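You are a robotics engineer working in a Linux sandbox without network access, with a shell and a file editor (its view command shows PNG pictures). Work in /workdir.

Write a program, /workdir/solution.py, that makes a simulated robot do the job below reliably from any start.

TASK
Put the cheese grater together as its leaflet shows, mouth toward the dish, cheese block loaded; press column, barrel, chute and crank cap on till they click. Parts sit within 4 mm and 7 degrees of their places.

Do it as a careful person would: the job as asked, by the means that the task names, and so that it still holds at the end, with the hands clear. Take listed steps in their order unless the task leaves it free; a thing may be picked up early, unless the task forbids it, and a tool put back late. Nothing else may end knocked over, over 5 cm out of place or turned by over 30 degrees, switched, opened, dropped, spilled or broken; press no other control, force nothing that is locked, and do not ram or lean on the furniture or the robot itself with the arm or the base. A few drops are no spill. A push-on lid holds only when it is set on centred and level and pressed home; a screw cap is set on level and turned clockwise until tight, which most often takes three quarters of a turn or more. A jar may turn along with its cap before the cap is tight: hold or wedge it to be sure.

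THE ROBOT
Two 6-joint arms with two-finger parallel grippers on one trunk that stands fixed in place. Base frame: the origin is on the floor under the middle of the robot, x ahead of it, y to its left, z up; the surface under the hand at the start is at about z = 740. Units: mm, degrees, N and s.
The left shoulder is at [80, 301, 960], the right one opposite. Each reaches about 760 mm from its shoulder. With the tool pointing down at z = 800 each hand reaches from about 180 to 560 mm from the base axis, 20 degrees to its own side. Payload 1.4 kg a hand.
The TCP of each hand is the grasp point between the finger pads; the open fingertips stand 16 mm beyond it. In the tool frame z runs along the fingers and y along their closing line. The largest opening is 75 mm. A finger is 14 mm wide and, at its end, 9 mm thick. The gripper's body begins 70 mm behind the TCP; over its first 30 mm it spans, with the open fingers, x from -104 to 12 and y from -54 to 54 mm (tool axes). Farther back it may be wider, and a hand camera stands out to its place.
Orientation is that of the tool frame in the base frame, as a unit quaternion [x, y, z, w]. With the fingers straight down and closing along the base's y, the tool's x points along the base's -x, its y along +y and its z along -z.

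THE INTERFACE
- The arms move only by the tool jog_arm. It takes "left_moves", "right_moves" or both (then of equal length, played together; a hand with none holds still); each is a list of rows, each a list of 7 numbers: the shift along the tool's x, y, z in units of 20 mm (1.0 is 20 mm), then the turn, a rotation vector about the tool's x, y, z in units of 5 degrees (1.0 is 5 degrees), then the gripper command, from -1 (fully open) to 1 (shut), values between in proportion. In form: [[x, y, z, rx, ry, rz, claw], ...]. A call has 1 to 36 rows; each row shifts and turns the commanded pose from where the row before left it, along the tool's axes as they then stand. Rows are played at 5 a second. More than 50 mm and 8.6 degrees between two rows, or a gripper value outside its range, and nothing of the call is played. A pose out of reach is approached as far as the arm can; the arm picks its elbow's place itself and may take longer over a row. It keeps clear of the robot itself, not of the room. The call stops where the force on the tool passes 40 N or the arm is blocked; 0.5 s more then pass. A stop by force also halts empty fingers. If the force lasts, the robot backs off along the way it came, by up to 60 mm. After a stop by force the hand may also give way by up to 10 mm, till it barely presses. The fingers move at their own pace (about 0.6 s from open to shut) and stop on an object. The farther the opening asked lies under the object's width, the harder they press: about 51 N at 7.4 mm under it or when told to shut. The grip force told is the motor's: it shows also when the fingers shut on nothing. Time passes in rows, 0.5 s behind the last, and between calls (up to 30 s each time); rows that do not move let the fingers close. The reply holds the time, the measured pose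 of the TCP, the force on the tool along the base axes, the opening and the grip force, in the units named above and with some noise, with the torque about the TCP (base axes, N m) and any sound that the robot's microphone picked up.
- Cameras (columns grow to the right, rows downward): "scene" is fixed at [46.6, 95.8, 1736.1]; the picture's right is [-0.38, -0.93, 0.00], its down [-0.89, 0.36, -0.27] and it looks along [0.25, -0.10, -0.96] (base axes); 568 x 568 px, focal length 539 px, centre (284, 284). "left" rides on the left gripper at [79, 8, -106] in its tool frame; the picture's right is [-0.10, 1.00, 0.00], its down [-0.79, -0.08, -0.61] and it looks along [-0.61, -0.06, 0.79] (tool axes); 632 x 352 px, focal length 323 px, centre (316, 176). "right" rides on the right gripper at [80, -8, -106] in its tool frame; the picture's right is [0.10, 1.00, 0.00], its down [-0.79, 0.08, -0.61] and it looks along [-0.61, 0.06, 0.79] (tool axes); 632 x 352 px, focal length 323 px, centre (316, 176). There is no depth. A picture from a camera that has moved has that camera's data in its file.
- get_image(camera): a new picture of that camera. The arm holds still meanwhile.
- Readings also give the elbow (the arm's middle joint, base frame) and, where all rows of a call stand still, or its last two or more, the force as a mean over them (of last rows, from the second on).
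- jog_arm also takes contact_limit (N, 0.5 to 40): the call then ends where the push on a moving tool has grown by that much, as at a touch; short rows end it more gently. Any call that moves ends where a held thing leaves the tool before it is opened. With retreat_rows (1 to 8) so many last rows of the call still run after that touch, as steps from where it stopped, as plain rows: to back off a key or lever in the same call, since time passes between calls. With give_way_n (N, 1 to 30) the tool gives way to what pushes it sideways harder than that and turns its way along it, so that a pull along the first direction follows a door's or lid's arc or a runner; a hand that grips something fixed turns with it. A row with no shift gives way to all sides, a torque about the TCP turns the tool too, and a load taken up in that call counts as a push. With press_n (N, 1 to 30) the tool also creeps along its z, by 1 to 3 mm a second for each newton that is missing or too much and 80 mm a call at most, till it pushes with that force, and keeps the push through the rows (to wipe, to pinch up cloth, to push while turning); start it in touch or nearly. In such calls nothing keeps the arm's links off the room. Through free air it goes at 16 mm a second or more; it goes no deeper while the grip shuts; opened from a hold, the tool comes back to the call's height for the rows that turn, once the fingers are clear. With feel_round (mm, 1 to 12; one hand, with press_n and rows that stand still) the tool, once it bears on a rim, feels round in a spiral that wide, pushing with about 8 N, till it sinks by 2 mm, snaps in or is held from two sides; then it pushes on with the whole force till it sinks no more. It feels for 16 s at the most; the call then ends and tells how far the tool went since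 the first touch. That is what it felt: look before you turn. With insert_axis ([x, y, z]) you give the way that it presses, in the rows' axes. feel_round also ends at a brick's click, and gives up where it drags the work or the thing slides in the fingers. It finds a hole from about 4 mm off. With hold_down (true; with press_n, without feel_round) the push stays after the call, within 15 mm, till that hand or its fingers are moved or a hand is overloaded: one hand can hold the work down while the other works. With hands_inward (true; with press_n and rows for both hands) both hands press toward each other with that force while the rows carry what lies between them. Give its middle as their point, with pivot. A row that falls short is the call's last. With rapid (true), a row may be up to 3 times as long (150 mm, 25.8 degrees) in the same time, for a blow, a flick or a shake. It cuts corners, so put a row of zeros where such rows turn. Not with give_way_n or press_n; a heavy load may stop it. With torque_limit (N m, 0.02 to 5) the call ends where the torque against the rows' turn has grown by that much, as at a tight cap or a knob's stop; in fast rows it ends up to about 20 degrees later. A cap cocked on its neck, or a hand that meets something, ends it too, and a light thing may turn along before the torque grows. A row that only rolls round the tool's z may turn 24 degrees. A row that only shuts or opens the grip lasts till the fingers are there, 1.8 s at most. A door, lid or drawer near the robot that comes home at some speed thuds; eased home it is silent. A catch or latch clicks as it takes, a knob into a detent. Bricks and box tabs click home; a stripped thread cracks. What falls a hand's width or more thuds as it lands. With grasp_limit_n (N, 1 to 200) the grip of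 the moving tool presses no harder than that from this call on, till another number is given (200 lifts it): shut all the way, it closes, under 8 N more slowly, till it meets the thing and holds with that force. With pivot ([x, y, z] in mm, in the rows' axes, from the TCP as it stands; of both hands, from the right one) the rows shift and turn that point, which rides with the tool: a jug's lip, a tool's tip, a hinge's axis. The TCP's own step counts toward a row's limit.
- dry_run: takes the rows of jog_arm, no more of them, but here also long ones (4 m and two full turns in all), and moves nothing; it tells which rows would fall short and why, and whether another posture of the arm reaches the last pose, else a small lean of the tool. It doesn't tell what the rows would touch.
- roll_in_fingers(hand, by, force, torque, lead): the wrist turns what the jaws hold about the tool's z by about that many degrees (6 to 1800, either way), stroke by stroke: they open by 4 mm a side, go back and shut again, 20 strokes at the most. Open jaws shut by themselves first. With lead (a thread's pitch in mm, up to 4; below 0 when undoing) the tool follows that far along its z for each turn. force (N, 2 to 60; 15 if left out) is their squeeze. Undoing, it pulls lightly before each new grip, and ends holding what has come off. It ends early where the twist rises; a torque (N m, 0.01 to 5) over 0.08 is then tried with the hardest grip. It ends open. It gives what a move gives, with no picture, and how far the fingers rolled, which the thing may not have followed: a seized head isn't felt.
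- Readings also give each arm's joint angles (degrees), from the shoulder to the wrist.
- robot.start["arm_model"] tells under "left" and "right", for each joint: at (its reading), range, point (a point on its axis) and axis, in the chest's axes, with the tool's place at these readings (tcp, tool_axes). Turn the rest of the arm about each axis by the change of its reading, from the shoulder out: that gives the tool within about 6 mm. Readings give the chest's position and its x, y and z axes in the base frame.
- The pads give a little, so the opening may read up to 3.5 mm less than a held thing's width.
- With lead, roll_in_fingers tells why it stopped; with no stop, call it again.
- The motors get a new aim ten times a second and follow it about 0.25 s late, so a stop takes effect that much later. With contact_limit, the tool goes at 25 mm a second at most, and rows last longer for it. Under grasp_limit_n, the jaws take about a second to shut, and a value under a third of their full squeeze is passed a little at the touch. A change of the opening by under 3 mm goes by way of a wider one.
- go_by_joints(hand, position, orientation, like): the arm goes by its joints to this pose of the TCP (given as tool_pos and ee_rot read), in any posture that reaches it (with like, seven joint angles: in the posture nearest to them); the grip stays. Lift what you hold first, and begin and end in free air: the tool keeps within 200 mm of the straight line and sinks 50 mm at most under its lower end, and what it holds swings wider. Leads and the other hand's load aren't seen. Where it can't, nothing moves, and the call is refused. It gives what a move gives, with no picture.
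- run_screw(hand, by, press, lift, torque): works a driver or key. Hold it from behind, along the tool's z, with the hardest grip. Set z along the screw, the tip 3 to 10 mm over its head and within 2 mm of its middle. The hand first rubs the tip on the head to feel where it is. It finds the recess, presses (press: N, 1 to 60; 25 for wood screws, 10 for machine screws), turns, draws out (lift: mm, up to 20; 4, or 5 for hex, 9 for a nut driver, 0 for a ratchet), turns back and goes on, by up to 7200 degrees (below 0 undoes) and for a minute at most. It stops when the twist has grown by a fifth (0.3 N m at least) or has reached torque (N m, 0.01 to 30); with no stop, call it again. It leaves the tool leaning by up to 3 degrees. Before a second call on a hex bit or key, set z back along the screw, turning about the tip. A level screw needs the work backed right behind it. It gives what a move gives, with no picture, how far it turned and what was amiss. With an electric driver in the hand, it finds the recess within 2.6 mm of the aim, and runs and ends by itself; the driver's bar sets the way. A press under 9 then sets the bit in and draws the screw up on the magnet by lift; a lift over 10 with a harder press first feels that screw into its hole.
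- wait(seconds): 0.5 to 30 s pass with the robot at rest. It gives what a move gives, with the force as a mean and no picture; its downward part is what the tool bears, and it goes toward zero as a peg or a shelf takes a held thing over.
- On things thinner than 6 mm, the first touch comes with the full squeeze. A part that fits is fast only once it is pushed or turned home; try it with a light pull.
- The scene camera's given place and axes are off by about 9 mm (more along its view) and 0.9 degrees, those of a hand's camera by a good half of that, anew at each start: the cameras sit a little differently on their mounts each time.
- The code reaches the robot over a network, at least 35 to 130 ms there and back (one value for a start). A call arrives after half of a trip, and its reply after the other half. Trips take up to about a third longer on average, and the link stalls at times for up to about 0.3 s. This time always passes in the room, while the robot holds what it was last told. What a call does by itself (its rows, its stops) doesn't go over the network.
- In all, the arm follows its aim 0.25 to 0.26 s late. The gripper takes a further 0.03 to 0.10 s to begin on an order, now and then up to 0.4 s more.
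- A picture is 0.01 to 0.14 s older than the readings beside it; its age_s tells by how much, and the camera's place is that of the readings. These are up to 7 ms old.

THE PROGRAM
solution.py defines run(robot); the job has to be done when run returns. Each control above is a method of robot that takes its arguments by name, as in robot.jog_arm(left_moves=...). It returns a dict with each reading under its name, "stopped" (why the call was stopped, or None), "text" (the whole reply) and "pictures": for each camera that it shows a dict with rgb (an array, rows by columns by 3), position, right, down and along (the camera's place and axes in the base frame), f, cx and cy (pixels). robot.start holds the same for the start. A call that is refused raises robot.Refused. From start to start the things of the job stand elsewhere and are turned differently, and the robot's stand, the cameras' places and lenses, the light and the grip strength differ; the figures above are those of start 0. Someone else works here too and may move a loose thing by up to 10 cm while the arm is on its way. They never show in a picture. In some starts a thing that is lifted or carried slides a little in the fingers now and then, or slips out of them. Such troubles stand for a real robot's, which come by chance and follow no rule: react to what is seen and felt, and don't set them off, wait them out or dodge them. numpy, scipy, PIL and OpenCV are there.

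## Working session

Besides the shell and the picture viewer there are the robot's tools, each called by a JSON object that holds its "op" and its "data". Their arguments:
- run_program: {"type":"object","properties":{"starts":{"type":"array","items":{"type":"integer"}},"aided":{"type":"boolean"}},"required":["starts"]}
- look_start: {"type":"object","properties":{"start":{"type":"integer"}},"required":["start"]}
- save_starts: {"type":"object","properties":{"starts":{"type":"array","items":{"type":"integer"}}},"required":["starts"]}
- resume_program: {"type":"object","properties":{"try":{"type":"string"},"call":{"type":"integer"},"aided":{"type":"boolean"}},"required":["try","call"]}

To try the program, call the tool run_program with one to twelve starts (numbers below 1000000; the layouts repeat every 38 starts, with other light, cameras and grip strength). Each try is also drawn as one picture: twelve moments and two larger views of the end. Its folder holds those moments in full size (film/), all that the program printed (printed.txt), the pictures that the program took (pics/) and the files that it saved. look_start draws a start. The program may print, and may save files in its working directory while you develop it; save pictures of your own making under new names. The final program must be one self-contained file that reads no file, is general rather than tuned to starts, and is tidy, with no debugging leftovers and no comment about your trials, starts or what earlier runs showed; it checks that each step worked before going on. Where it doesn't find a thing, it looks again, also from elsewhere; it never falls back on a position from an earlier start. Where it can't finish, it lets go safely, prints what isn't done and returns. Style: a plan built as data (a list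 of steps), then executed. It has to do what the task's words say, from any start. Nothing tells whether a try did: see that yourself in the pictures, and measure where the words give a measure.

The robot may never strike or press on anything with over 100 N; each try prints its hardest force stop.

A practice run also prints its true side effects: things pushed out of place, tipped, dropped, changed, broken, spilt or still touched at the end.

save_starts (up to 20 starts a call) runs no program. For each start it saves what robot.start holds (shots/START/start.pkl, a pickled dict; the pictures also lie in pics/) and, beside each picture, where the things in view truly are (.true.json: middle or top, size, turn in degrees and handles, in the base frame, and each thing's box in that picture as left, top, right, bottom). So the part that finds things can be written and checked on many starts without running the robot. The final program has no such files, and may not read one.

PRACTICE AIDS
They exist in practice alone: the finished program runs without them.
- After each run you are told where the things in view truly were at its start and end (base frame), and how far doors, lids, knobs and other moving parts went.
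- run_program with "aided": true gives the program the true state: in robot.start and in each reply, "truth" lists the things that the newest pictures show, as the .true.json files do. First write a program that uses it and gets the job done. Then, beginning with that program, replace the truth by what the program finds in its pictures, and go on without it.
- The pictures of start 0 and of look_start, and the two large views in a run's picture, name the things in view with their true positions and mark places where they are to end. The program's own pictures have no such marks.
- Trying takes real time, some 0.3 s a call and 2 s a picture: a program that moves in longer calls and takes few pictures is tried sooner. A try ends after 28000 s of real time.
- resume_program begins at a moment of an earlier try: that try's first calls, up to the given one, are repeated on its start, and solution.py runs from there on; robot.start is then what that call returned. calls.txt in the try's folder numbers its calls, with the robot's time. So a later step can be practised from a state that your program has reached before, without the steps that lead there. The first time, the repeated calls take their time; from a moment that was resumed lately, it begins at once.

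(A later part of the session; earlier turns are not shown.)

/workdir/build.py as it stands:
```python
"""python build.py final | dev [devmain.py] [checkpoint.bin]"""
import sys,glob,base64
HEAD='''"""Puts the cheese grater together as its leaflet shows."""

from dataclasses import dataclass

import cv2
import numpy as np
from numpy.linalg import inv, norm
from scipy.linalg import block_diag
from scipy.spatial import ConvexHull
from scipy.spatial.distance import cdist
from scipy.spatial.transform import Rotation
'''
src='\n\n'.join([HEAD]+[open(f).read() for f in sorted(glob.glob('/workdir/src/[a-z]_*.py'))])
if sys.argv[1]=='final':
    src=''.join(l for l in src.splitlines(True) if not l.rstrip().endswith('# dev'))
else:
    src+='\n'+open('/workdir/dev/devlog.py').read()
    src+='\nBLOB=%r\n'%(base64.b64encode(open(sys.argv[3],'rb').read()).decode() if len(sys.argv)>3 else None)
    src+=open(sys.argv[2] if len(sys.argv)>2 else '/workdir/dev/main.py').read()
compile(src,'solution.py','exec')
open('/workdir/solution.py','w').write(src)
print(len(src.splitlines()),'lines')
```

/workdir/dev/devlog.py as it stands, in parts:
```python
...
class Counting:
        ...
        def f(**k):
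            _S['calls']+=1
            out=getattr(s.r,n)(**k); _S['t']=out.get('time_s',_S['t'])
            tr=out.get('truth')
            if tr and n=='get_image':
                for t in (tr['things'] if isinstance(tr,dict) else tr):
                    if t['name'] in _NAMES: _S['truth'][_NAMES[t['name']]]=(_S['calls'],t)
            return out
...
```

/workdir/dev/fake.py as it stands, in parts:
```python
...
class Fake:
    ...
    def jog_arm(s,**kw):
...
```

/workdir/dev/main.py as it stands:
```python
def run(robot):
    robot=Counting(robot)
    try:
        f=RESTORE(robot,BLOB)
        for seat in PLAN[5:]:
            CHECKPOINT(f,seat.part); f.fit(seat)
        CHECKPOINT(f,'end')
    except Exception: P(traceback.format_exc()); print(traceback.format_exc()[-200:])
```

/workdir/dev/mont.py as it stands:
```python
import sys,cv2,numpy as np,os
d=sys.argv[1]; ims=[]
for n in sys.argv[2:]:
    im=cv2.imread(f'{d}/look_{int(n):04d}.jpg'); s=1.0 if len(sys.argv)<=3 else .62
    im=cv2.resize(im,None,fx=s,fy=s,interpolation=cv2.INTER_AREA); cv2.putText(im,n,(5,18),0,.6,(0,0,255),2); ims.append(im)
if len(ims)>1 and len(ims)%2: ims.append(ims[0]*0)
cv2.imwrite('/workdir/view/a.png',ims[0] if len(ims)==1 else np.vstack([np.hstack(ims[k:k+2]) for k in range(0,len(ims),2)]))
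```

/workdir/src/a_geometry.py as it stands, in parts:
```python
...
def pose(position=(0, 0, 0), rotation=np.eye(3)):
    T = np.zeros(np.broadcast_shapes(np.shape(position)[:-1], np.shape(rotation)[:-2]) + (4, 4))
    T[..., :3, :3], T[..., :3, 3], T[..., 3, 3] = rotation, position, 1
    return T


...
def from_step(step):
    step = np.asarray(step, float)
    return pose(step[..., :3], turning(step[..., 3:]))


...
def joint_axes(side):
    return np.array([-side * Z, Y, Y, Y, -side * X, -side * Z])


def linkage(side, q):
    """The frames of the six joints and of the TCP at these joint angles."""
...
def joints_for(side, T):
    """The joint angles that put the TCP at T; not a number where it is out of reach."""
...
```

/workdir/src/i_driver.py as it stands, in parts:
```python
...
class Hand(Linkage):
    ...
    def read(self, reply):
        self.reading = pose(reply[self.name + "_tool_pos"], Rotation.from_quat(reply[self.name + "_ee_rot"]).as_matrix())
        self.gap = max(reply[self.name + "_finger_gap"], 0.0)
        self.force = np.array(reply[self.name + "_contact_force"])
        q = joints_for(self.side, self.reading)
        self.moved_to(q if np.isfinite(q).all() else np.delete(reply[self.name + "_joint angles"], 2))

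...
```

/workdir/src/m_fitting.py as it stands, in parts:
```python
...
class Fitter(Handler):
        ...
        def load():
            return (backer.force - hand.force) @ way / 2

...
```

View /workdir/runs/016_start0/film.png

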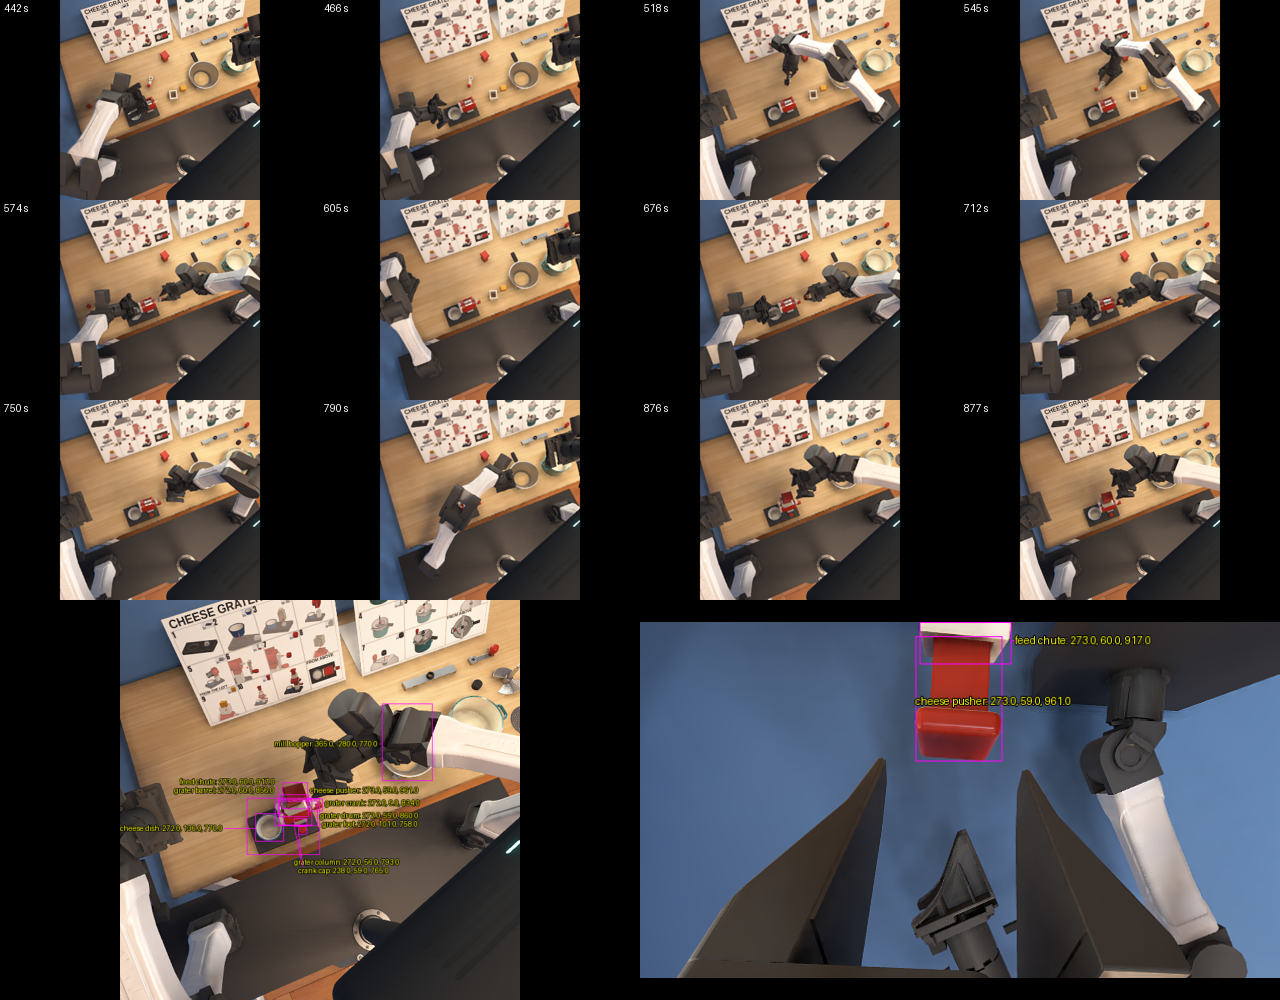

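```bash
cd /workdir; awk -F'[][ ]' '$2>=551 && $2<=567 || $2>=709 && $2<=716 || $2>=625 && $2<=629 || $2>=667 && $2<=674' runs/016_start0/log.txt | cut -c1-250; awk -F'[][ ]' '$2>=457 && $2<=465' runs/015_start0/log.txt | cut -c1-250
```

```text
[551 690s] LOOK r dish:0.71/90/0 foot:0.91/94/3 barrel:0.74/104/1 crank:0.69/109/4 column:0.87/36/0 | miss [] lost []
[551 690s]    held [ -3.1   0.   18.8 156.9  51.3  42.3]
[552 692s]  jog r 1 sum [ 0.  0. -0.  0. -0. -0.] at [265.3 -21.7 866.6] F [-2.8 -2.3  1.5] gap 19.3  
[553 692s] LOOK r dish:0.67/90/0 foot:0.92/93/1 barrel:0.73/105/1 crank:0.66/87/1 column:0.87/36/0 cap:0.84/22/1 | miss [] lost []
[553 692s]    held [ -5.3   0.   22.7 156.5  51.1  43.1]
[554 693s]  jog r 1 sum [ 0.9  1.7 -3.  -0.2  0.6  0.1] at [267.1 -22.7 869.2] F [ 1.8  2.2 -1.7] gap 19.3  
[555 694s]  jog r 1 sum [ 1.4  2.6 -0.7 -0.5  0.5  0.2] at [264.3 -24.6 866.7] F [ 0.8  1.5 -3. ] gap 19.3  
[556 695s]  jog r 1 sum [-0.1  0.5 -0.1 -0.   0.  -0.2] at [264.3 -24.7 866.6] F [ 2.7  1.  -2.1] gap 19.3  
[557 696s]  jog r 1 sum [-0.2  0.5 -0.1 -0.   0.  -0.2] at [262.5 -24.8 866.7] F [ 2.2  1.1 -1.4] gap 19.3  
[558 696s]  jog r 1 sum [ 0.  -0.7  0.1  0.1  0.1 -0.1] at [262.3 -24.9 866.5] F [ 1.1  0.9 -0.9] gap 19.3  
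[559 697s]  jog r 1 sum [-0.1 -0.8  0.1  0.1  0.1 -0.1] at [262.4 -24.7 866.4] F [-1.4 -1.3  0.2] gap 19.3  
[560 698s]  jog r 1 sum [-0.1 -0.8 -0.1  0.  -0.  -0. ] at [264.3 -25.2 867. ] F [ 0.  -0.2 -2.9] gap 19.3  
[561 699s]  jog r 1 sum [-0.2  0.5  0.3 -0.2 -0.   0.1] at [263.9 -23.5 868.4] F [-0.5 -0.9 -3.3] gap 19.3  
[562 700s]  jog r 1 sum [ 1.2  0.5 -0.2 -0.1 -0.   0.2] at [265.7 -24.4 868.3] F [-0.7 -0.2  0.7] gap 19.3  
[563 700s]  jog r 1 sum [ 0.6  1.6  0.1 -0.1 -0.1  0.1] at [263.1 -25.5 866.7] F [ 1.9  2.3 -0.9] gap 19.3  
[564 702s]  jog r 6 sum [ 0.  0. -0. -0.  0. -0.] at [260.3 -13.5 860.7] F [-3.7 -9.4  3.2] gap 19.3 {'press_n': 4, 'insert_axis': [-0.5239984051507471, 0.0009571656367051959, 0.8517187066358269]} 
[564 702s] push 4 1.7 [-3.7 -9.4  3.2]
[565 704s]  jog r 4 sum [ 0.  0.  0. -0.  0.  0.] at [260.6 -13.9 860.4] F [-0.8 -4.4  0.3] gap 19.3 {'press_n': 4, 'insert_axis': [-0.5419012611040622, -0.0016630308819501995, 0.8404405139818654]} 
[565 704s] push 4 1.2 [-0.8 -4.4  0.3]
[565 704s] PRESS engage short 1.2 [ 7.5  0.4  0.8  0.9 -1.3 -0.9] F [-0.8 -4.4  0.3] 
[566 704s]  jog r 1 sum [-0.8  0.   1.1  0.   0.   0. ] at [260.  -13.2 860. ] F [-3.2 -8.2  2.5] gap 19.3  
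[566 704s]  jog l 1 sum [-0.5 -0.   0.9  0.  -0.   0. ] at [260.9 115.2 862. ] F [-2.   5.1  2.8] gap 47.7  
[566 704s] pinch 6.6 -0.2 1.2 [-3.2 -8.2  2.5] [-2.   5.1  2.8]
[567 705s]  jog r 1 sum [-0.6  0.   0.8  0.  -0.   0. ] at [259.9 -13.1 859.7] F [-4.1 -8.2  1.6] gap 19.3  
[567 705s]  jog l 1 sum [-0.7 -0.   1.2 -0.   0.  -0. ] at [260.6 115.2 861.8] F [0.2 6.2 2.2] gap 47.7  
[567 705s] pinch 7.2 0.3 1.1 [-4.1 -8.2  1.6] [0.2 6.2 2.2]
[625 764s] LOOK r pusher:0.80/197/0 barrel:0.68/99/3 drum:0.73/29/1 chute:0.84/117/0 | miss ['cap'] lost []
[625 764s]    held [  14.2    0.3   25.7 -108.4 -109.2   31.6]
[626 765s]  jog r 1 sum [ 4.6 -0.3  3.6  0.2  0.2 -0.1] at [261.   51.1 931.7] F [1.9 4.7 0. ] gap 45.9  
[627 766s]  jog r 1 sum [-0.3  0.6  0.1  0.1  0.  -0. ] at [261.3  51.7 931.8] F [3.6 4.9 0.5] gap 45.9  
[628 768s]  jog r 6 sum [ 0.  0.  0.  0. -0. -0.] at [263.2  51.6 925.3] F [0.5 1.9 5.9] gap 45.9 {'press_n': 4, 'insert_axis': [0.5393594866614202, -0.015510048531052307, 0.8419327660465951]} 
[628 768s]    text: heard: snap
[628 768s] push 4 6.7 [0.5 1.9 5.9]
[628 768s] PRESS engage short 6.7 [-0.3 -2.3  6.1 -1.  -0.5 -0.4] F [0.5 1.9 5.9] heard: snap
[628 768s] PRESS 8 short 6.7 [-0.3 -2.3  6.1 -1.  -0.5 -0.4] F [0.5 1.9 5.9] heard: snap
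[628 768s] PRESS 13 short 6.7 [-0.3 -2.3  6.1 -1.  -0.5 -0.4] F [0.5 1.9 5.9] heard: snap
[628 768s] PRESS 19 short 6.7 [-0.3 -2.3  6.1 -1.  -0.5 -0.4] F [0.5 1.9 5.9] heard: snap
[628 768s] PRESS 26 short 6.7 [-0.3 -2.3  6.1 -1.  -0.5 -0.4] F [0.5 1.9 5.9] heard: snap
[629 769s]  jog r 6 sum [ 0. -0. -0.  0. -0.  0.] at [263.3  51.6 925.4] F [-0.3  2.8  5. ] gap 45.9 {'give_way_n': 1.5} 
[629 769s] PRESS relaxed short 6.6 [-0.2 -2.4  6.1 -1.  -0.6 -0.3] F [-0.3  2.8  5. ] heard: snap
[667 811s] LOOK l hopper:0.74/312/1 pusher:0.78/172/3 chute:0.83/116/2 cheese:0.68/57/1 | miss ['cap'] lost []
[667 811s]    held [  16.1   -0.2   39.1 -173.3    0.2   47.8]
[668 812s]  jog l 1 sum [ 1.8 -1.4  2.3  0.  -0.2 -0. ] at [265.4  59.8 983.6] F [ 2.5 -1.2  1.1] gap 22.9  
[669 813s]  jog l 1 sum [ 1.6 -0.7  2.  -0.4 -0.4  0.2] at [263.6  61.2 979.8] F [ 3.7 -1.2  1.3] gap 22.9  
[670 814s]  jog l 1 sum [-1.   0.7 -0.4 -0.2 -0.   0. ] at [264.7  59.9 980.4] F [-0.9  0.5 -1.9] gap 22.9  
[671 816s]  jog l 8 sum [ 0. -0.  0. -0. -0. -0.] at [263.8  59.  967.5] F [ 1.4 -1.2  1.9] gap 22.9 {'press_n': 4, 'insert_axis': [0.5174248175477483, -0.009743682984729668, 0.8556731962773797]} 
[671 816s] push 4 10.0 [ 1.4 -1.2  1.9]
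[672 817s]  jog l 4 sum [ 0.  0.  0. -0. -0. -0.] at [263.6  58.2 961.6] F [0.9 0.7 1.1] gap 22.9 {'press_n': 4, 'insert_axis': [0.5198674399470697, -0.010619773668180907, 0.854180932408404]} 
[672 817s] push 4 4.0 [0.9 0.7 1.1]
[673 819s]  jog l 4 sum [ 0.  0.  0. -0. -0.  0.] at [263.1  58.1 954.1] F [-0.5  0.9  1.4] gap 22.9 {'press_n': 4, 'insert_axis': [0.5210061271885037, -0.01249013474151866, 0.8534615468585268]} 
[673 819s] push 4 -3.5 [-0.5  0.9  1.4]
[673 819s] PRESS engage short -3.5 [-2.4  0.8 -3.5 -0.4  0.6 -0.6] F [-0.5  0.9  1.4] 
[674 820s]  jog l 6 sum [ 0.  0.  0. -0. -0.  0.] at [263.2  58.  954. ] F [0.9 1.4 1.3] gap 22.9 {'give_way_n': 1.5} 
[674 820s] PRESS relaxed short -3.6 [-2.4  0.7 -3.6 -0.4  0.6 -0.6] F [0.9 1.4 1.3] 
[709 860s] LOOK r pusher:0.83/97/0 chute:0.89/33/0 | miss ['cap'] lost []
[709 860s]    held [  39.    -0.2   38.    -0.6 -130.6   -0.3]
[710 861s]  jog r 1 sum [ 2.4  0.5  2.4 -0.1  0.   0.3] at [264.3  50.3 997.3] F [2.4 2.5 0.6] gap 36.8  
[711 862s]  jog r 1 sum [ 2.9  0.4  2.4 -0.2  0.1  0.5] at [264.   49.9 995.3] F [0.5 0.5 1.2] gap 36.8  
[712 862s]  jog r 1 sum [ 0.7  0.   1.  -0.   0.1  0.1] at [263.8  50.4 994.7] F [-0.1  0.1  0.8] gap 36.8  
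[713 864s]  jog r 6 sum [ 0. -0.  0. -0.  0. -0.] at [264.3  54.4 988.9] F [ 0.4 -0.7  4.9] gap 36.8 {'press_n': 4, 'insert_axis': [0.7594249680362651, -0.009638506398754914, 0.6505234946698664]} 
[713 864s] push 4 8.4 [ 0.4 -0.7  4.9]
[714 866s]  jog r 4 sum [ 0.  0. -0. -0. -0. -0.] at [264.2  55.4 988.6] F [ 1.3 -0.4  4.4] gap 36.8 {'press_n': 4, 'insert_axis': [0.7779410565662235, -0.001412435798785687, 0.6283356726573132]} 
[714 866s] push 4 8.1 [ 1.3 -0.4  4.4]
[714 866s] PRESS engage short 8.1 [ 7.  -0.2  7.7 -0.3 -2.   0.6] F [ 1.3 -0.4  4.4] 
[715 870s]  jog r 5 sum [0. 0. 0. 0. 0. 0.] at [264.   52.2 984.3] F [-0.7 -1.5  2. ] gap 36.8 {'press_n': 6, 'insert_axis': [0.7814798498930222, -0.0009036784700718916, 0.6239298258429211], 'feel_round': 3} stopped in row 5 (right hand): it sank and
[715 870s]    text: the right tool went since the first touch: [0.9, -4.3, -5.1] | stopped in row 5 (right hand): it sank and bears again, or is held from two sides; the commanded pose is now the measured one
[715 870s] PRESS feel short 3.7 [ 6.7 -0.6  3.7 -0.8 -5.   1.4] F [-0.7 -1.5  2. ] 
[716 872s]  jog r 6 sum [ 0. -0.  0. -0. -0. -0.] at [264.   52.5 984.6] F [-1.1 -0.8  1.7] gap 36.8 {'give_way_n': 1.5} 
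[716 872s] PRESS relaxed short 4.0 [ 6.9 -0.5  4.  -0.8 -5.   1.4] F [-1.1 -0.8  1.7] 
[457 573s] LOOK r dish:0.61/90/0 foot:0.97/67/1 barrel:0.66/72/1 column:0.86/26/0 crank:0.70/54/2 cap:0.77/54/1 | miss [] lost []
[457 573s]    held [  18.    -0.5   32.5 -173.2    1.6  -46.9]
[458 574s]  jog r 1 sum [-1.6 -0.2  2.7  0.2  0.7  0.2] at [267.6 -19.8 869.6] F [-0.5 -1.9  0. ] gap 21.5  
[459 575s]  jog r 1 sum [2.1 2.7 2.1 0.  1.4 0.9] at [265.3 -18.7 866.6] F [-3.2 -2.6  0.8] gap 21.5  
[460 578s]  jog r 8 sum [ 0.  0.  0. -0.  0.  0.] at [264.3 -12.5 865.1] F [-2.2 -2.4  2.2] gap 21.5 {'press_n': 4, 'insert_axis': [-0.5042748890481108, -0.0036777905708572003, 0.8635353554615033]} 
[460 578s] push 4 16.1 [-2.2 -2.4  2.2]
[461 580s]  jog r 8 sum [-0.  0.  0. -0.  0.  0.] at [264.2  -4.5 865.8] F [-1.1 -4.4  3.1] gap 21.5 {'press_n': 4, 'insert_axis': [-0.5083432837414175, 0.004269503142756832, 0.8611439352500253]} 
[461 580s] push 4 8.4 [-1.1 -4.4  3.1]
[462 581s]  jog r 4 sum [-0.  0.  0. -0.  0.  0.] at [264.2  -0.4 866.1] F [-1.4 -3.1  3.5] gap 21.5 {'press_n': 4, 'insert_axis': [-0.5080041583900599, 0.0038422660557512816, 0.8613460466328013]} 
[462 581s] push 4 4.1 [-1.4 -3.1  3.5]
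[463 582s]  jog r 4 sum [-0. -0.  0. -0.  0.  0.] at [263.9   3.3 865.8] F [-2.2 -2.3  2.9] gap 21.5 {'press_n': 4, 'insert_axis': [-0.5034550790687644, -0.0014423756213170667, 0.8640201982085972]} 
[463 582s] push 4 0.2 [-2.2 -2.3  2.9]
[464 584s]  jog r 4 sum [-0. -0.  0. -0.  0.  0.] at [263.9   5.8 865.9] F [-3.5 -7.8  6.3] gap 21.5 {'press_n': 4, 'insert_axis': [-0.5033077335883835, -0.0016238534310933001, 0.8641057159920605]} 
[464 584s] push 4 -1.4 [-3.5 -7.8  6.3]
[464 584s] PRESS engage short -1.4 [ 0.7 -1.  -2.4  0.1  0.1 -0.5] F [-3.5 -7.8  6.3] 
[464 584s] PRESS twist 0 short -1.4 [ 0.7 -1.  -2.4  0.1  0.1 -0.5] F [-3.5 -7.8  6.3] 
[465 586s]  jog r 6 sum [-0.  0.  0. -0.  0. -0.] at [263.9   6.1 866. ] F [-2.8 -7.9  5.2] gap 21.5 {'give_way_n': 1.5} 
[465 586s] PRESS relaxed short -1.6 [ 0.7 -1.  -2.6  0.3  0.  -0.4] F [-2.8 -7.9  5.2] 
```

```bash
cd /workdir; rm -f view/a.png; python dev/mont.py runs/016_start0 551 553 625 635 667 709
```

```text
(no output)
```

View /workdir/view/a.png

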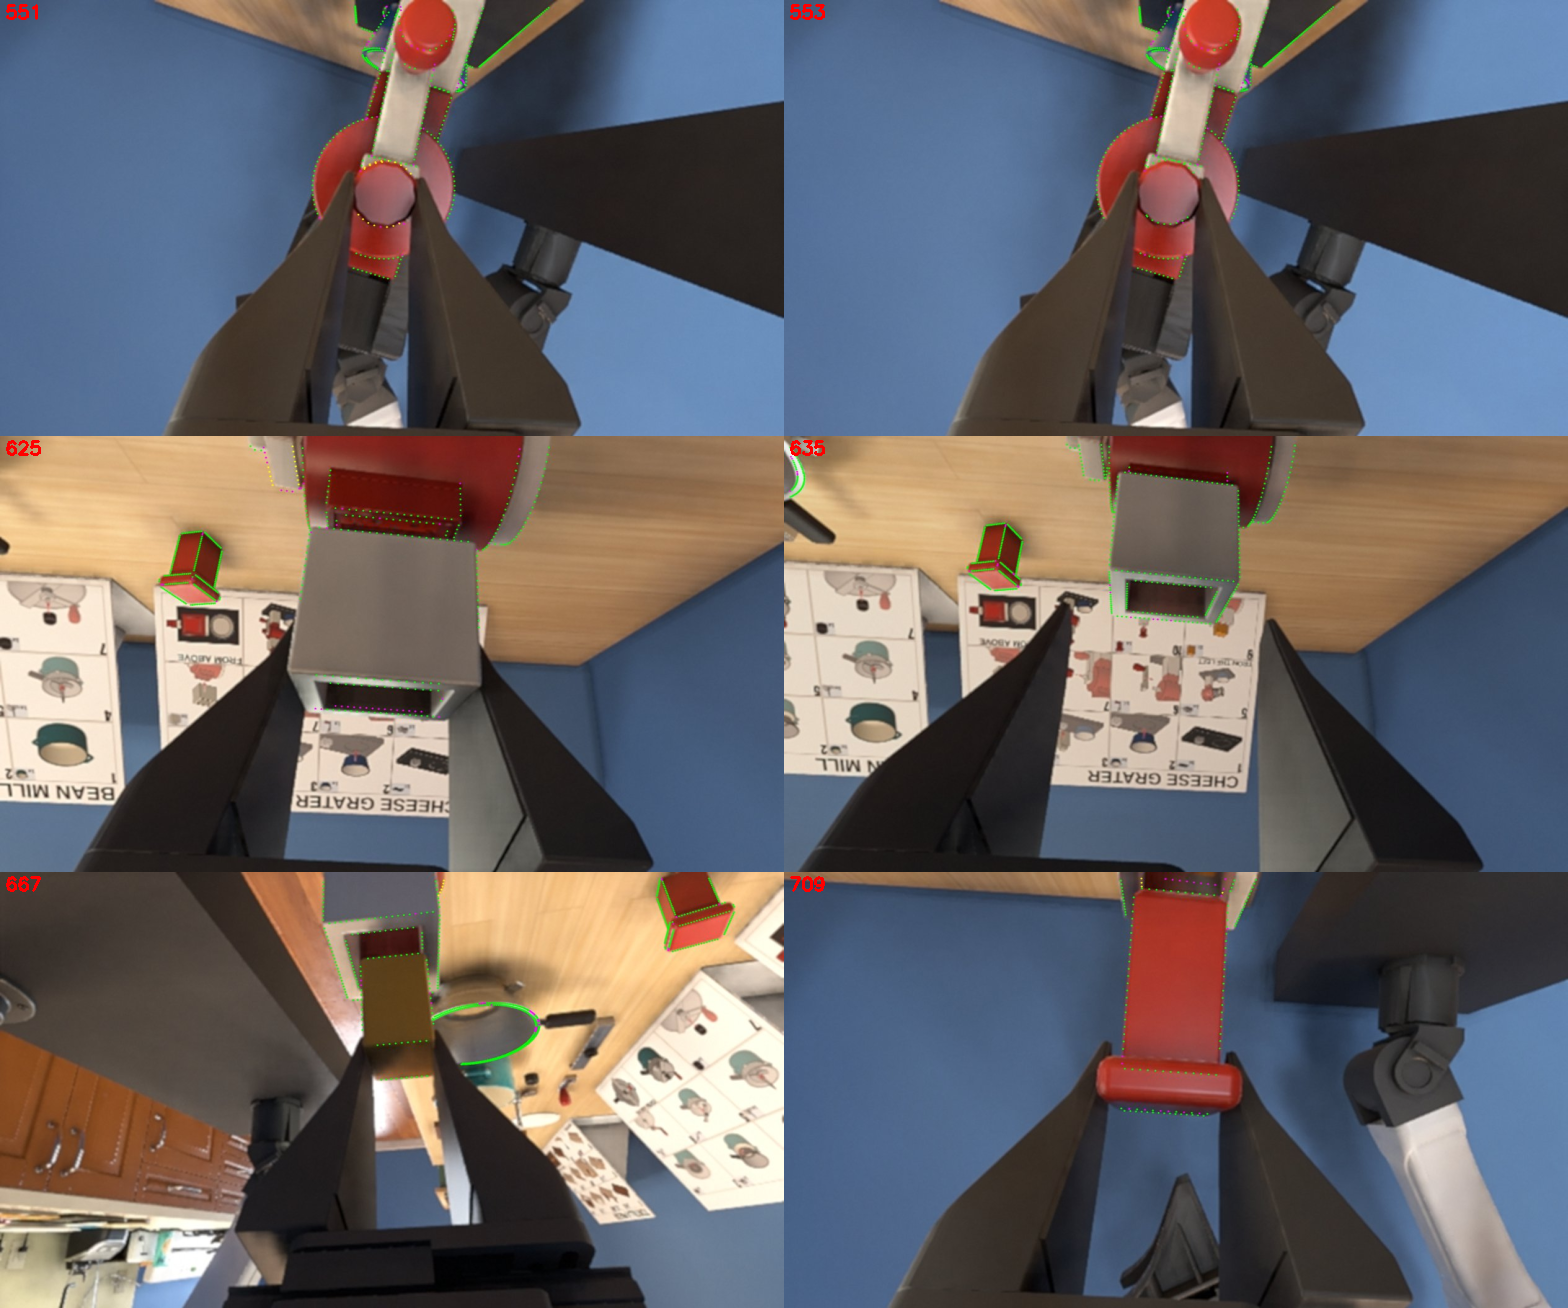

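```bash
cd /workdir; cat > dev/exp1.py <<'EOF'
def run(robot):
    import pickle
    log=[]
    def J(tag,rows,**o):
        rows=[[r[0]/20,r[1]/20,r[2]/20,r[3]/5,r[4]/5,r[5]/5,1.0] for r in rows]
        r=robot.jog_arm(right_moves=rows,**o); r.pop('pictures',None); r.pop('truth',None); log.append((tag,rows,o,r))
    rng=np.random.default_rng(0)
    Z6=[0]*6; ax=np.array([-.524,0,.852])
    J('back',[[*(-ax*10),0,0,0]]*5); J('still',[Z6]*3)
    for k in range(10): J('tiny',[[0.01*(-1)**k,0,0,0,0,0]])
    for k in range(10): J('tiny+3',[[0.01*(-1)**k,0,0,0,0,0]]+[Z6]*3)
    for k in range(8): J('gw',[[0.01*(-1)**k,0,0,0,0,0]],give_way_n=30)
    for k in range(8): J('cl',[[0.01*(-1)**k,0,0,0,0,0]],contact_limit=30)
    for k in range(8): J('pr',[[0.01*(-1)**k,0,0,0,0,0]],press_n=1,insert_axis=list(ax*(-1)**k))
    for a in range(6):
        for s in (1,-1,-1,1):
            v=np.zeros(6); v[a]=s*(5 if a<3 else 2); J('ax',[list(v)]); J('still',[Z6]*2)
    for k in range(10): J('fwd',[[*(ax*2),0,0,0]]); J('still',[Z6]*2)
    for k in range(10): J('bwd',[[*(-ax*.5),0,0,0]]*4)
    for k in range(3): J('press',[Z6]*4,press_n=4,insert_axis=list(ax))
    pickle.dump(log,open('log.pkl','wb'))
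EOF
python build.py dev dev/exp1.py; head -30 solution.py | grep import
```

```text
1805 lines
from dataclasses import dataclass
import cv2
import numpy as np
from numpy.linalg import inv, norm
from scipy.linalg import block_diag
from scipy.spatial import ConvexHull
from scipy.spatial.distance import cdist
from scipy.spatial.transform import Rotation
```

{"op": "resume_program", "data": {"try": "016_start0", "call": 553}}

```text
start 0: the program ran to its end; ended at 813 s after 127 calls; force stops 0; side effects: g drum is still touched; g cap is still touched; picture: runs/017_start0/film.png
truly, at the start (base frame, mm): grater foot middle [272.0, 101.0, 758.0], turned -90.0 degrees; cheese dish middle [391.0, 176.0, 757.0], turned 102.0 degrees; grater drum middle [517.0, 74.0, 788.0], turned -111.0 degrees; grater crank middle [414.0, -1.0, 759.0], turned 148.0 degrees; cheese block middle [311.0, -155.0, 758.0], turned 77.0 degrees; cheese pusher middle [517.0, -130.0, 771.0], turned 15.0 degrees; grater column middle [254.0, 239.0, 774.0], turned 165.0 degrees; grater barrel middle [518.0, 299.0, 783.0], turned -96.0 degrees; crank cap middle [410.0, 351.0, 747.0], turned 65.0 degrees; feed chute middle [293.0, -88.0, 761.0], turned 164.0 degrees; cast iron pot middle [335.0, -485.0, 778.0], turned -90.0 degrees; mill hopper middle [365.0, -280.0, 770.0], turned 0.0 degrees; cross bar middle [530.0, -460.0, 751.0], turned -180.0 degrees; sieve disc middle [300.0, -665.0, 751.0], turned 90.0 degrees; mill paddle middle [435.0, -670.0, 786.0], turned 120.0 degrees; mill crank middle [535.0, -641.0, 760.0], turned -90.0 degrees
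truly, at the end (base frame, mm): grater foot middle [272.0, 101.0, 758.0], turned -90.0 degrees; cheese dish middle [272.0, 136.0, 770.0], turned 75.0 degrees; grater drum middle [273.0, 53.0, 861.0], turned 179.0 degrees; grater crank middle [273.0, 7.0, 833.0], turned 58.0 degrees; cheese block middle [311.0, -155.0, 758.0], turned 77.0 degrees; cheese pusher middle [517.0, -130.0, 771.0], turned 15.0 degrees; grater column middle [272.0, 56.0, 793.0], turned 0.0 degrees; grater barrel middle [272.0, 60.0, 856.0], turned -90.0 degrees; crank cap middle [274.0, -28.0, 859.0], turned 0.0 degrees; feed chute middle [293.0, -88.0, 761.0], turned 164.0 degrees; mill hopper middle [365.0, -280.0, 770.0], turned 0.0 degrees; cheese grater leaflet middle [714.0, -17.0, 873.0], turned -90.0 degrees
```

```bash
cd /workdir; cat dev/base.py; cat > dev/an1.py <<'EOF'
import pickle,sys
exec(open('dev/base.py').read())
np.set_printoptions(precision=2,suppress=True,linewidth=220)
log=pickle.load(open('runs/017_start0/log.pkl','rb'))
print(log[0][3]['text'][:900])
cmd=None; prev=None
out=[]
for tag,rows,o,r in log:
    T=pose(r['right_tool_pos'],Rotation.from_quat(r['right_ee_rot']).as_matrix())
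    if cmd is None: cmd=T.copy(); T0=T.copy()
    else:
        for row in rows: cmd=cmd@from_step(np.array(row[:6])*[20,20,20,5,5,5])
    q=joints_for(-1,T); qc=joints_for(-1,cmd); fr=linkage(-1,q)
    ax=np.array([f[:3,:3]@a for f,a in zip(fr,joint_axes(-1))]); lev=np.array([T[:3,3]-f[:3,3] for f in fr[:6]])/1000
    tau=np.cross(ax,lev)@np.array(r['right_contact_force'])+ax@np.array(r['right_wrist_torque'])
    out.append((tag,qc-q,tau,q))
    if tag in('tiny','tiny+3','gw','cl','back','press','pr'): print(f'{tag:7s}',T[:3,3]-cmd[:3,3],'dq',qc-q,'tau',tau,r['stopped'] or '')
pickle.dump(out,open('/tmp/o.pkl','wb'))
EOF
python dev/an1.py
```

```text
import sys, pickle, json, time, glob, os
import numpy as np, cv2
from numpy.linalg import inv, norm
from scipy.spatial import ConvexHull
from scipy.linalg import block_diag
from scipy.spatial.distance import cdist
from dataclasses import dataclass
from scipy.spatial.transform import Rotation
np.set_printoptions(precision=2, suppress=True, linewidth=200)
for f in sorted(glob.glob('/workdir/src/[a-y]_*.py')):
    exec(compile(open(f).read(),f,'exec'))
def cam_of(p):
    U,_,V=np.linalg.svd(np.array([p['right'],p['down'],p['along']]).T); return pose(p['position'],U@V)
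def true_pose(t): return standing(t['centre'][0],t['centre'][1],t['yaw'])
def draw(view,sights,ats,scale=3,im=None):
    if im is None: im=cv2.resize(view.rgb[:,:,::-1],None,fx=scale,fy=scale,interpolation=cv2.INTER_CUBIC)
    for s,at in zip(sights,ats):
        if not len(s.points): continue
        w=s.equations(at,1.0)[2]
        for p,wi,o in zip(view.project(apply(at,s.points)),w,s.outline):
            q=(p+0.5)*scale-0.5
            cv2.circle(im,(int(q[0]*16),int(q[1]*16)),16,(0,255,0) if wi>0.3 else (255,0,255),-1,cv2.LINE_AA,4)
    return im
NAMES={'grater foot':'foot','cheese dish':'dish','grater column':'column','grater barrel':'barrel','grater drum':'drum','grater crank':'crank','crank cap':'cap','feed chute':'chute','cheese block':'cheese','cheese pusher':'pusher'}
def read_pose(r,h): return pose(r[h+'_tool_pos'],Rotation.from_quat(r[h+'_ee_rot']).as_matrix())
def view_of(p): return View(p['rgb'],p['f'],(p['cx']-.5,p['cy']-.5))
DBG=[]
def DEBUG(*a): DBG.append(a)
def wrap(d,p=360.): return (d+p/2)%p-p/2
def layout(s):
    d=[t for c in ('scene','left','right') for t in json.load(open(f'/workdir/shots/{s}/pics/000_{c}.true.json'))['things']]
    T={NAMES.get(t['name'],t['name']):true_pose(t) for t in d}; T['hopper']=T['mill hopper']@shift(-35); room=Room()
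    room.wall=T['hopper'][1,3]+708; room.leaflet=T['hopper'][0,3]+35+230; room.mill=T['hopper'][1,3]-80
    return {n:T[n] for n in LOOKS},room
time_s: 693.5
left_tool_pos: [270.6, 117.9, 862.7]
left_ee_rot: [0.594, 0.635, -0.365, 0.333]
left_contact_force: [-1.3, 0.3, 0.2]
left_wrist_torque: [0.04, 0.02, 0.05]
left_finger_gap: 47.5
left_grasp_force: 0.4
left_joint angles: [16.0, -2.6, 0.0, 148.8, 9.9, 34.1, -57.4]
left_elbow: [69.5, 298.8, 1225.4]
right_tool_pos: [286.5, -72.2, 858.3]
right_ee_rot: [0.64, -0.594, -0.278, -0.401]
right_contact_force: [2.3, 2.3, -1.4]
right_wrist_torque: [-0.01, -0.09, -0.06]
right_finger_gap: 19.2
right_grasp_force: 50.7
right_joint angles: [29.0, -2.1, 0.0, 154.5, -16.8, 47.2, -47.0]
right_elbow: [68.3, -296.2, 1223.1]
right joints allow a turn about the tool's z of: [180.0, -70.0]
chest position: [0.1, -0.1, 959.9]
chest axes: [[1.0, 0.0, 0.0], [0.0, 1.0, 0.0], [0.0, 0.0, 1.0]]
back    [0. 0. 0.] dq [0. 0. 0. 0. 0. 0.] tau [-0.06  0.01 -0.8  -0.44  0.24 -0.13] 
tiny    [-1.7  -0.19 -0.39] dq [-0.02  0.1  -0.08 -0.35  0.25  0.2 ] tau [ 0.11  0.08 -0.22 -0.12  0.07 -0.02] 
tiny    [-1.7 -0.2 -0.5] dq [-0.02  0.08 -0.09 -0.31  0.25  0.2 ] tau [ 0.03  0.21 -0.12 -0.09  0.12 -0.03] 
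tiny    [-1.8  -0.29 -0.49] dq [-0.01  0.11 -0.12 -0.32  0.26  0.21] tau [ 0.01 -0.05 -0.49 -0.26  0.1  -0.03] 
tiny    [-1.8 -0.3 -0.5] dq [-0.01  0.11 -0.12 -0.32  0.26  0.21] tau [ 0.26 -0.03 -0.1  -0.07 -0.08  0.01] 
tiny    [-1.8  -0.29 -0.49] dq [-0.01  0.11 -0.12 -0.32  0.26  0.21] tau [-0.04  0.09 -0.23 -0.13  0.15 -0.03] 
tiny    [-1.8 -0.3 -0.5] dq [-0.01  0.11 -0.12 -0.32  0.26  0.21] tau [ 0.13  0.03 -0.07 -0.05  0.02 -0.01] 
tiny    [-1.9  -0.29 -0.59] dq [-0.02  0.1  -0.15 -0.28  0.25  0.19] tau [-0.    0.01 -0.25 -0.17  0.11 -0.05] 
tiny    [-1.9 -0.3 -0.6] dq [-0.02  0.1  -0.15 -0.27  0.25  0.2 ] tau [ 0.18  0.07  0.22  0.08 -0.05  0.03] 
tiny    [-1.9  -0.39 -0.59] dq [ 0.    0.11 -0.16 -0.29  0.26  0.22] tau [ 0.22 -0.08 -0.19 -0.11 -0.1  -0.  ] 
tiny    [-1.9 -0.4 -0.6] dq [ 0.    0.11 -0.16 -0.29  0.26  0.22] tau [-0.3   0.02 -0.01 -0.02  0.22 -0.01] 
tiny+3  [-2.   -0.39 -0.59] dq [-0.01  0.13 -0.18 -0.29  0.25  0.2 ] tau [-0.03  0.21 -0.07 -0.08  0.15 -0.04] 
tiny+3  [-2.  -0.4 -0.6] dq [-0.01  0.13 -0.18 -0.28  0.26  0.2 ] tau [ 0.07 -0.39 -0.66 -0.34 -0.   -0.04] 
tiny+3  [-2.   -0.39 -0.69] dq [-0.01  0.11 -0.19 -0.25  0.25  0.2 ] tau [-0.04  0.   -0.12 -0.08  0.08 -0.02] 
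tiny+3  [-2.1 -0.4 -0.7] dq [-0.02  0.13 -0.21 -0.24  0.25  0.19] tau [ 0.25 -0.09 -0.09 -0.06 -0.1   0.02] 
tiny+3  [-2.1  -0.39 -0.69] dq [-0.02  0.13 -0.21 -0.24  0.25  0.19] tau [ 0.25  0.08 -0.26 -0.17 -0.02 -0.04] 
tiny+3  [-2.1 -0.5 -0.7] dq [-0.    0.14 -0.22 -0.26  0.26  0.21] tau [ 0.15 -0.1  -0.33 -0.18 -0.02 -0.01] 
tiny+3  [-2.1  -0.49 -0.69] dq [-0.    0.14 -0.21 -0.26  0.26  0.21] tau [ 0.03  0.08  0.1   0.    0.05 -0.02] 
tiny+3  [-2.1 -0.5 -0.7] dq [-0.    0.14 -0.22 -0.26  0.26  0.21] tau [ 0.24  0.01  0.03 -0.02 -0.04  0.01] 
tiny+3  [-2.2  -0.49 -0.69] dq [-0.01  0.16 -0.24 -0.25  0.25  0.2 ] tau [ 0.29  0.07  0.14  0.04 -0.1   0.01] 
tiny+3  [-2.2 -0.5 -0.7] dq [ 0.04  0.09 -0.04 -0.62  0.4   0.39] tau [ 0.21 -0.03 -0.09 -0.07 -0.06  0.02] 
gw      [-2.2  -0.49 -0.69] dq [ 0.04  0.09 -0.04 -0.62  0.4   0.39] tau [ 0.45  0.08  0.06 -0.01 -0.14  0.04] 
gw      [-2.2 -0.5 -0.7] dq [ 0.04  0.09 -0.04 -0.62  0.4   0.39] tau [ 0.09  0.16  0.17  0.05  0.05 -0.  ] 
gw      [-2.2  -0.49 -0.69] dq [ 0.04  0.09 -0.04 -0.62  0.4   0.39] tau [0.12 0.18 0.15 0.06 0.02 0.03] 
gw      [-2.2 -0.5 -0.7] dq [ 0.04  0.09 -0.04 -0.62  0.4   0.39] tau [ 0.06  0.04 -0.1  -0.06  0.04  0.01] 
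gw      [-2.2  -0.49 -0.69] dq [ 0.04  0.09 -0.04 -0.62  0.4   0.39] tau [0.06 0.19 0.2  0.1  0.01 0.06] 
gw      [-2.2 -0.5 -0.7] dq [ 0.04  0.09 -0.04 -0.62  0.4   0.39] tau [0.03 0.41 0.6  0.26 0.09 0.07] 
gw      [-2.2  -0.49 -0.69] dq [ 0.04  0.09 -0.04 -0.62  0.4   0.39] tau [-0.01  0.27  0.38  0.16  0.08  0.01] 
gw      [-2.2 -0.5 -0.7] dq [ 0.04  0.09 -0.04 -0.62  0.4   0.39] tau [ 0.27  0.1   0.1   0.02 -0.05  0.02] 
cl      [-2.2  -0.59 -0.79] dq [ 0.06  0.08 -0.06 -0.61  0.41  0.41] tau [0.06 0.33 0.46 0.19 0.07 0.02] 
cl      [-2.2 -0.6 -0.8] dq [ 0.06  0.08 -0.06 -0.61  0.41  0.41] tau [ 0.1  -0.08 -0.23 -0.13 -0.   -0.03] 
cl      [-2.2  -0.59 -0.79] dq [ 0.06  0.08 -0.06 -0.61  0.41  0.41] tau [ 0.46 -0.08 -0.16 -0.09 -0.17  0.02] 
cl      [-2.2 -0.6 -0.8] dq [ 0.07  0.07 -0.11 -0.49  0.41  0.3 ] tau [ 0.11 -0.13 -0.32 -0.15 -0.02 -0.02] 
cl      [-2.2  -0.59 -0.79] dq [ 0.07  0.08 -0.11 -0.49  0.41  0.3 ] tau [ 0.38  0.02 -0.12 -0.07 -0.11  0.03] 
cl      [-2.2 -0.6 -0.8] dq [ 0.07  0.07 -0.11 -0.49  0.41  0.3 ] tau [-0.14  0.05 -0.11 -0.06  0.13 -0.01] 
cl      [-2.2  -0.59 -0.79] dq [ 0.07  0.08 -0.11 -0.49  0.41  0.3 ] tau [ 0.13  0.08  0.07 -0.   -0.   -0.02] 
cl      [-2.2 -0.6 -0.9] dq [ 0.07  0.05 -0.12 -0.45  0.41  0.3 ] tau [ 0.11 -0.08 -0.12 -0.08 -0.04 -0.02] 
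pr      [-2.2  -0.59 -0.89] dq [ 0.07  0.05 -0.12 -0.45  0.41  0.3 ] tau [-0.14  0.25  0.21  0.07  0.18 -0.02] 
pr      [-2.2 -0.6 -0.9] dq [ 0.07  0.05 -0.12 -0.45  0.41  0.3 ] tau [0.05 0.18 0.1  0.03 0.02 0.03] 
pr      [-2.2  -0.59 -0.89] dq [ 0.07  0.05 -0.12 -0.45  0.41  0.3 ] tau [-0.01  0.02 -0.18 -0.1   0.06 -0.01] 
pr      [-2.2 -0.6 -0.9] dq [ 0.07  0.05 -0.12 -0.45  0.41  0.3 ] tau [ 0.37  0.2   0.27  0.09 -0.12  0.03] 
pr      [-2.3  -0.59 -0.89] dq [ 0.06  0.07 -0.14 -0.44  0.4   0.29] tau [-0.13  0.02 -0.17 -0.1   0.13 -0.01] 
pr      [-2.3 -0.6 -0.9] dq [ 0.06  0.07 -0.14 -0.44  0.4   0.29] tau [ 0.01  0.12  0.21  0.07  0.04 -0.  ] 
pr      [-2.3  -0.59 -0.89] dq [ 0.06  0.07 -0.14 -0.44  0.4   0.29] tau [-0.08 -0.04 -0.13 -0.07  0.06 -0.02] 
pr      [-2.3 -0.6 -0.9] dq [ 0.06  0.07 -0.14 -0.44  0.4   0.29] tau [ 0.43  0.28  0.47  0.21 -0.11  0.06] 
press   [-7.2  9.5 -4.4] dq [-2.19 -1.61  0.3   1.1  -0.14 -0.83] tau [ 0.36  0.01  0.74  0.4  -0.34  0.15] 
press   [-6.9 19.  -4.6] dq [-4.09 -2.88  0.96  3.04 -1.42 -2.63] tau [ 0.01  0.37  1.22  0.63 -0.13  0.12] 
press   [-7.3 29.9 -5.3] dq [-6.39 -4.28  1.91  4.7  -3.23 -4.68] tau [ 0.17  0.    0.76  0.38 -0.24  0.1 ] 
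```

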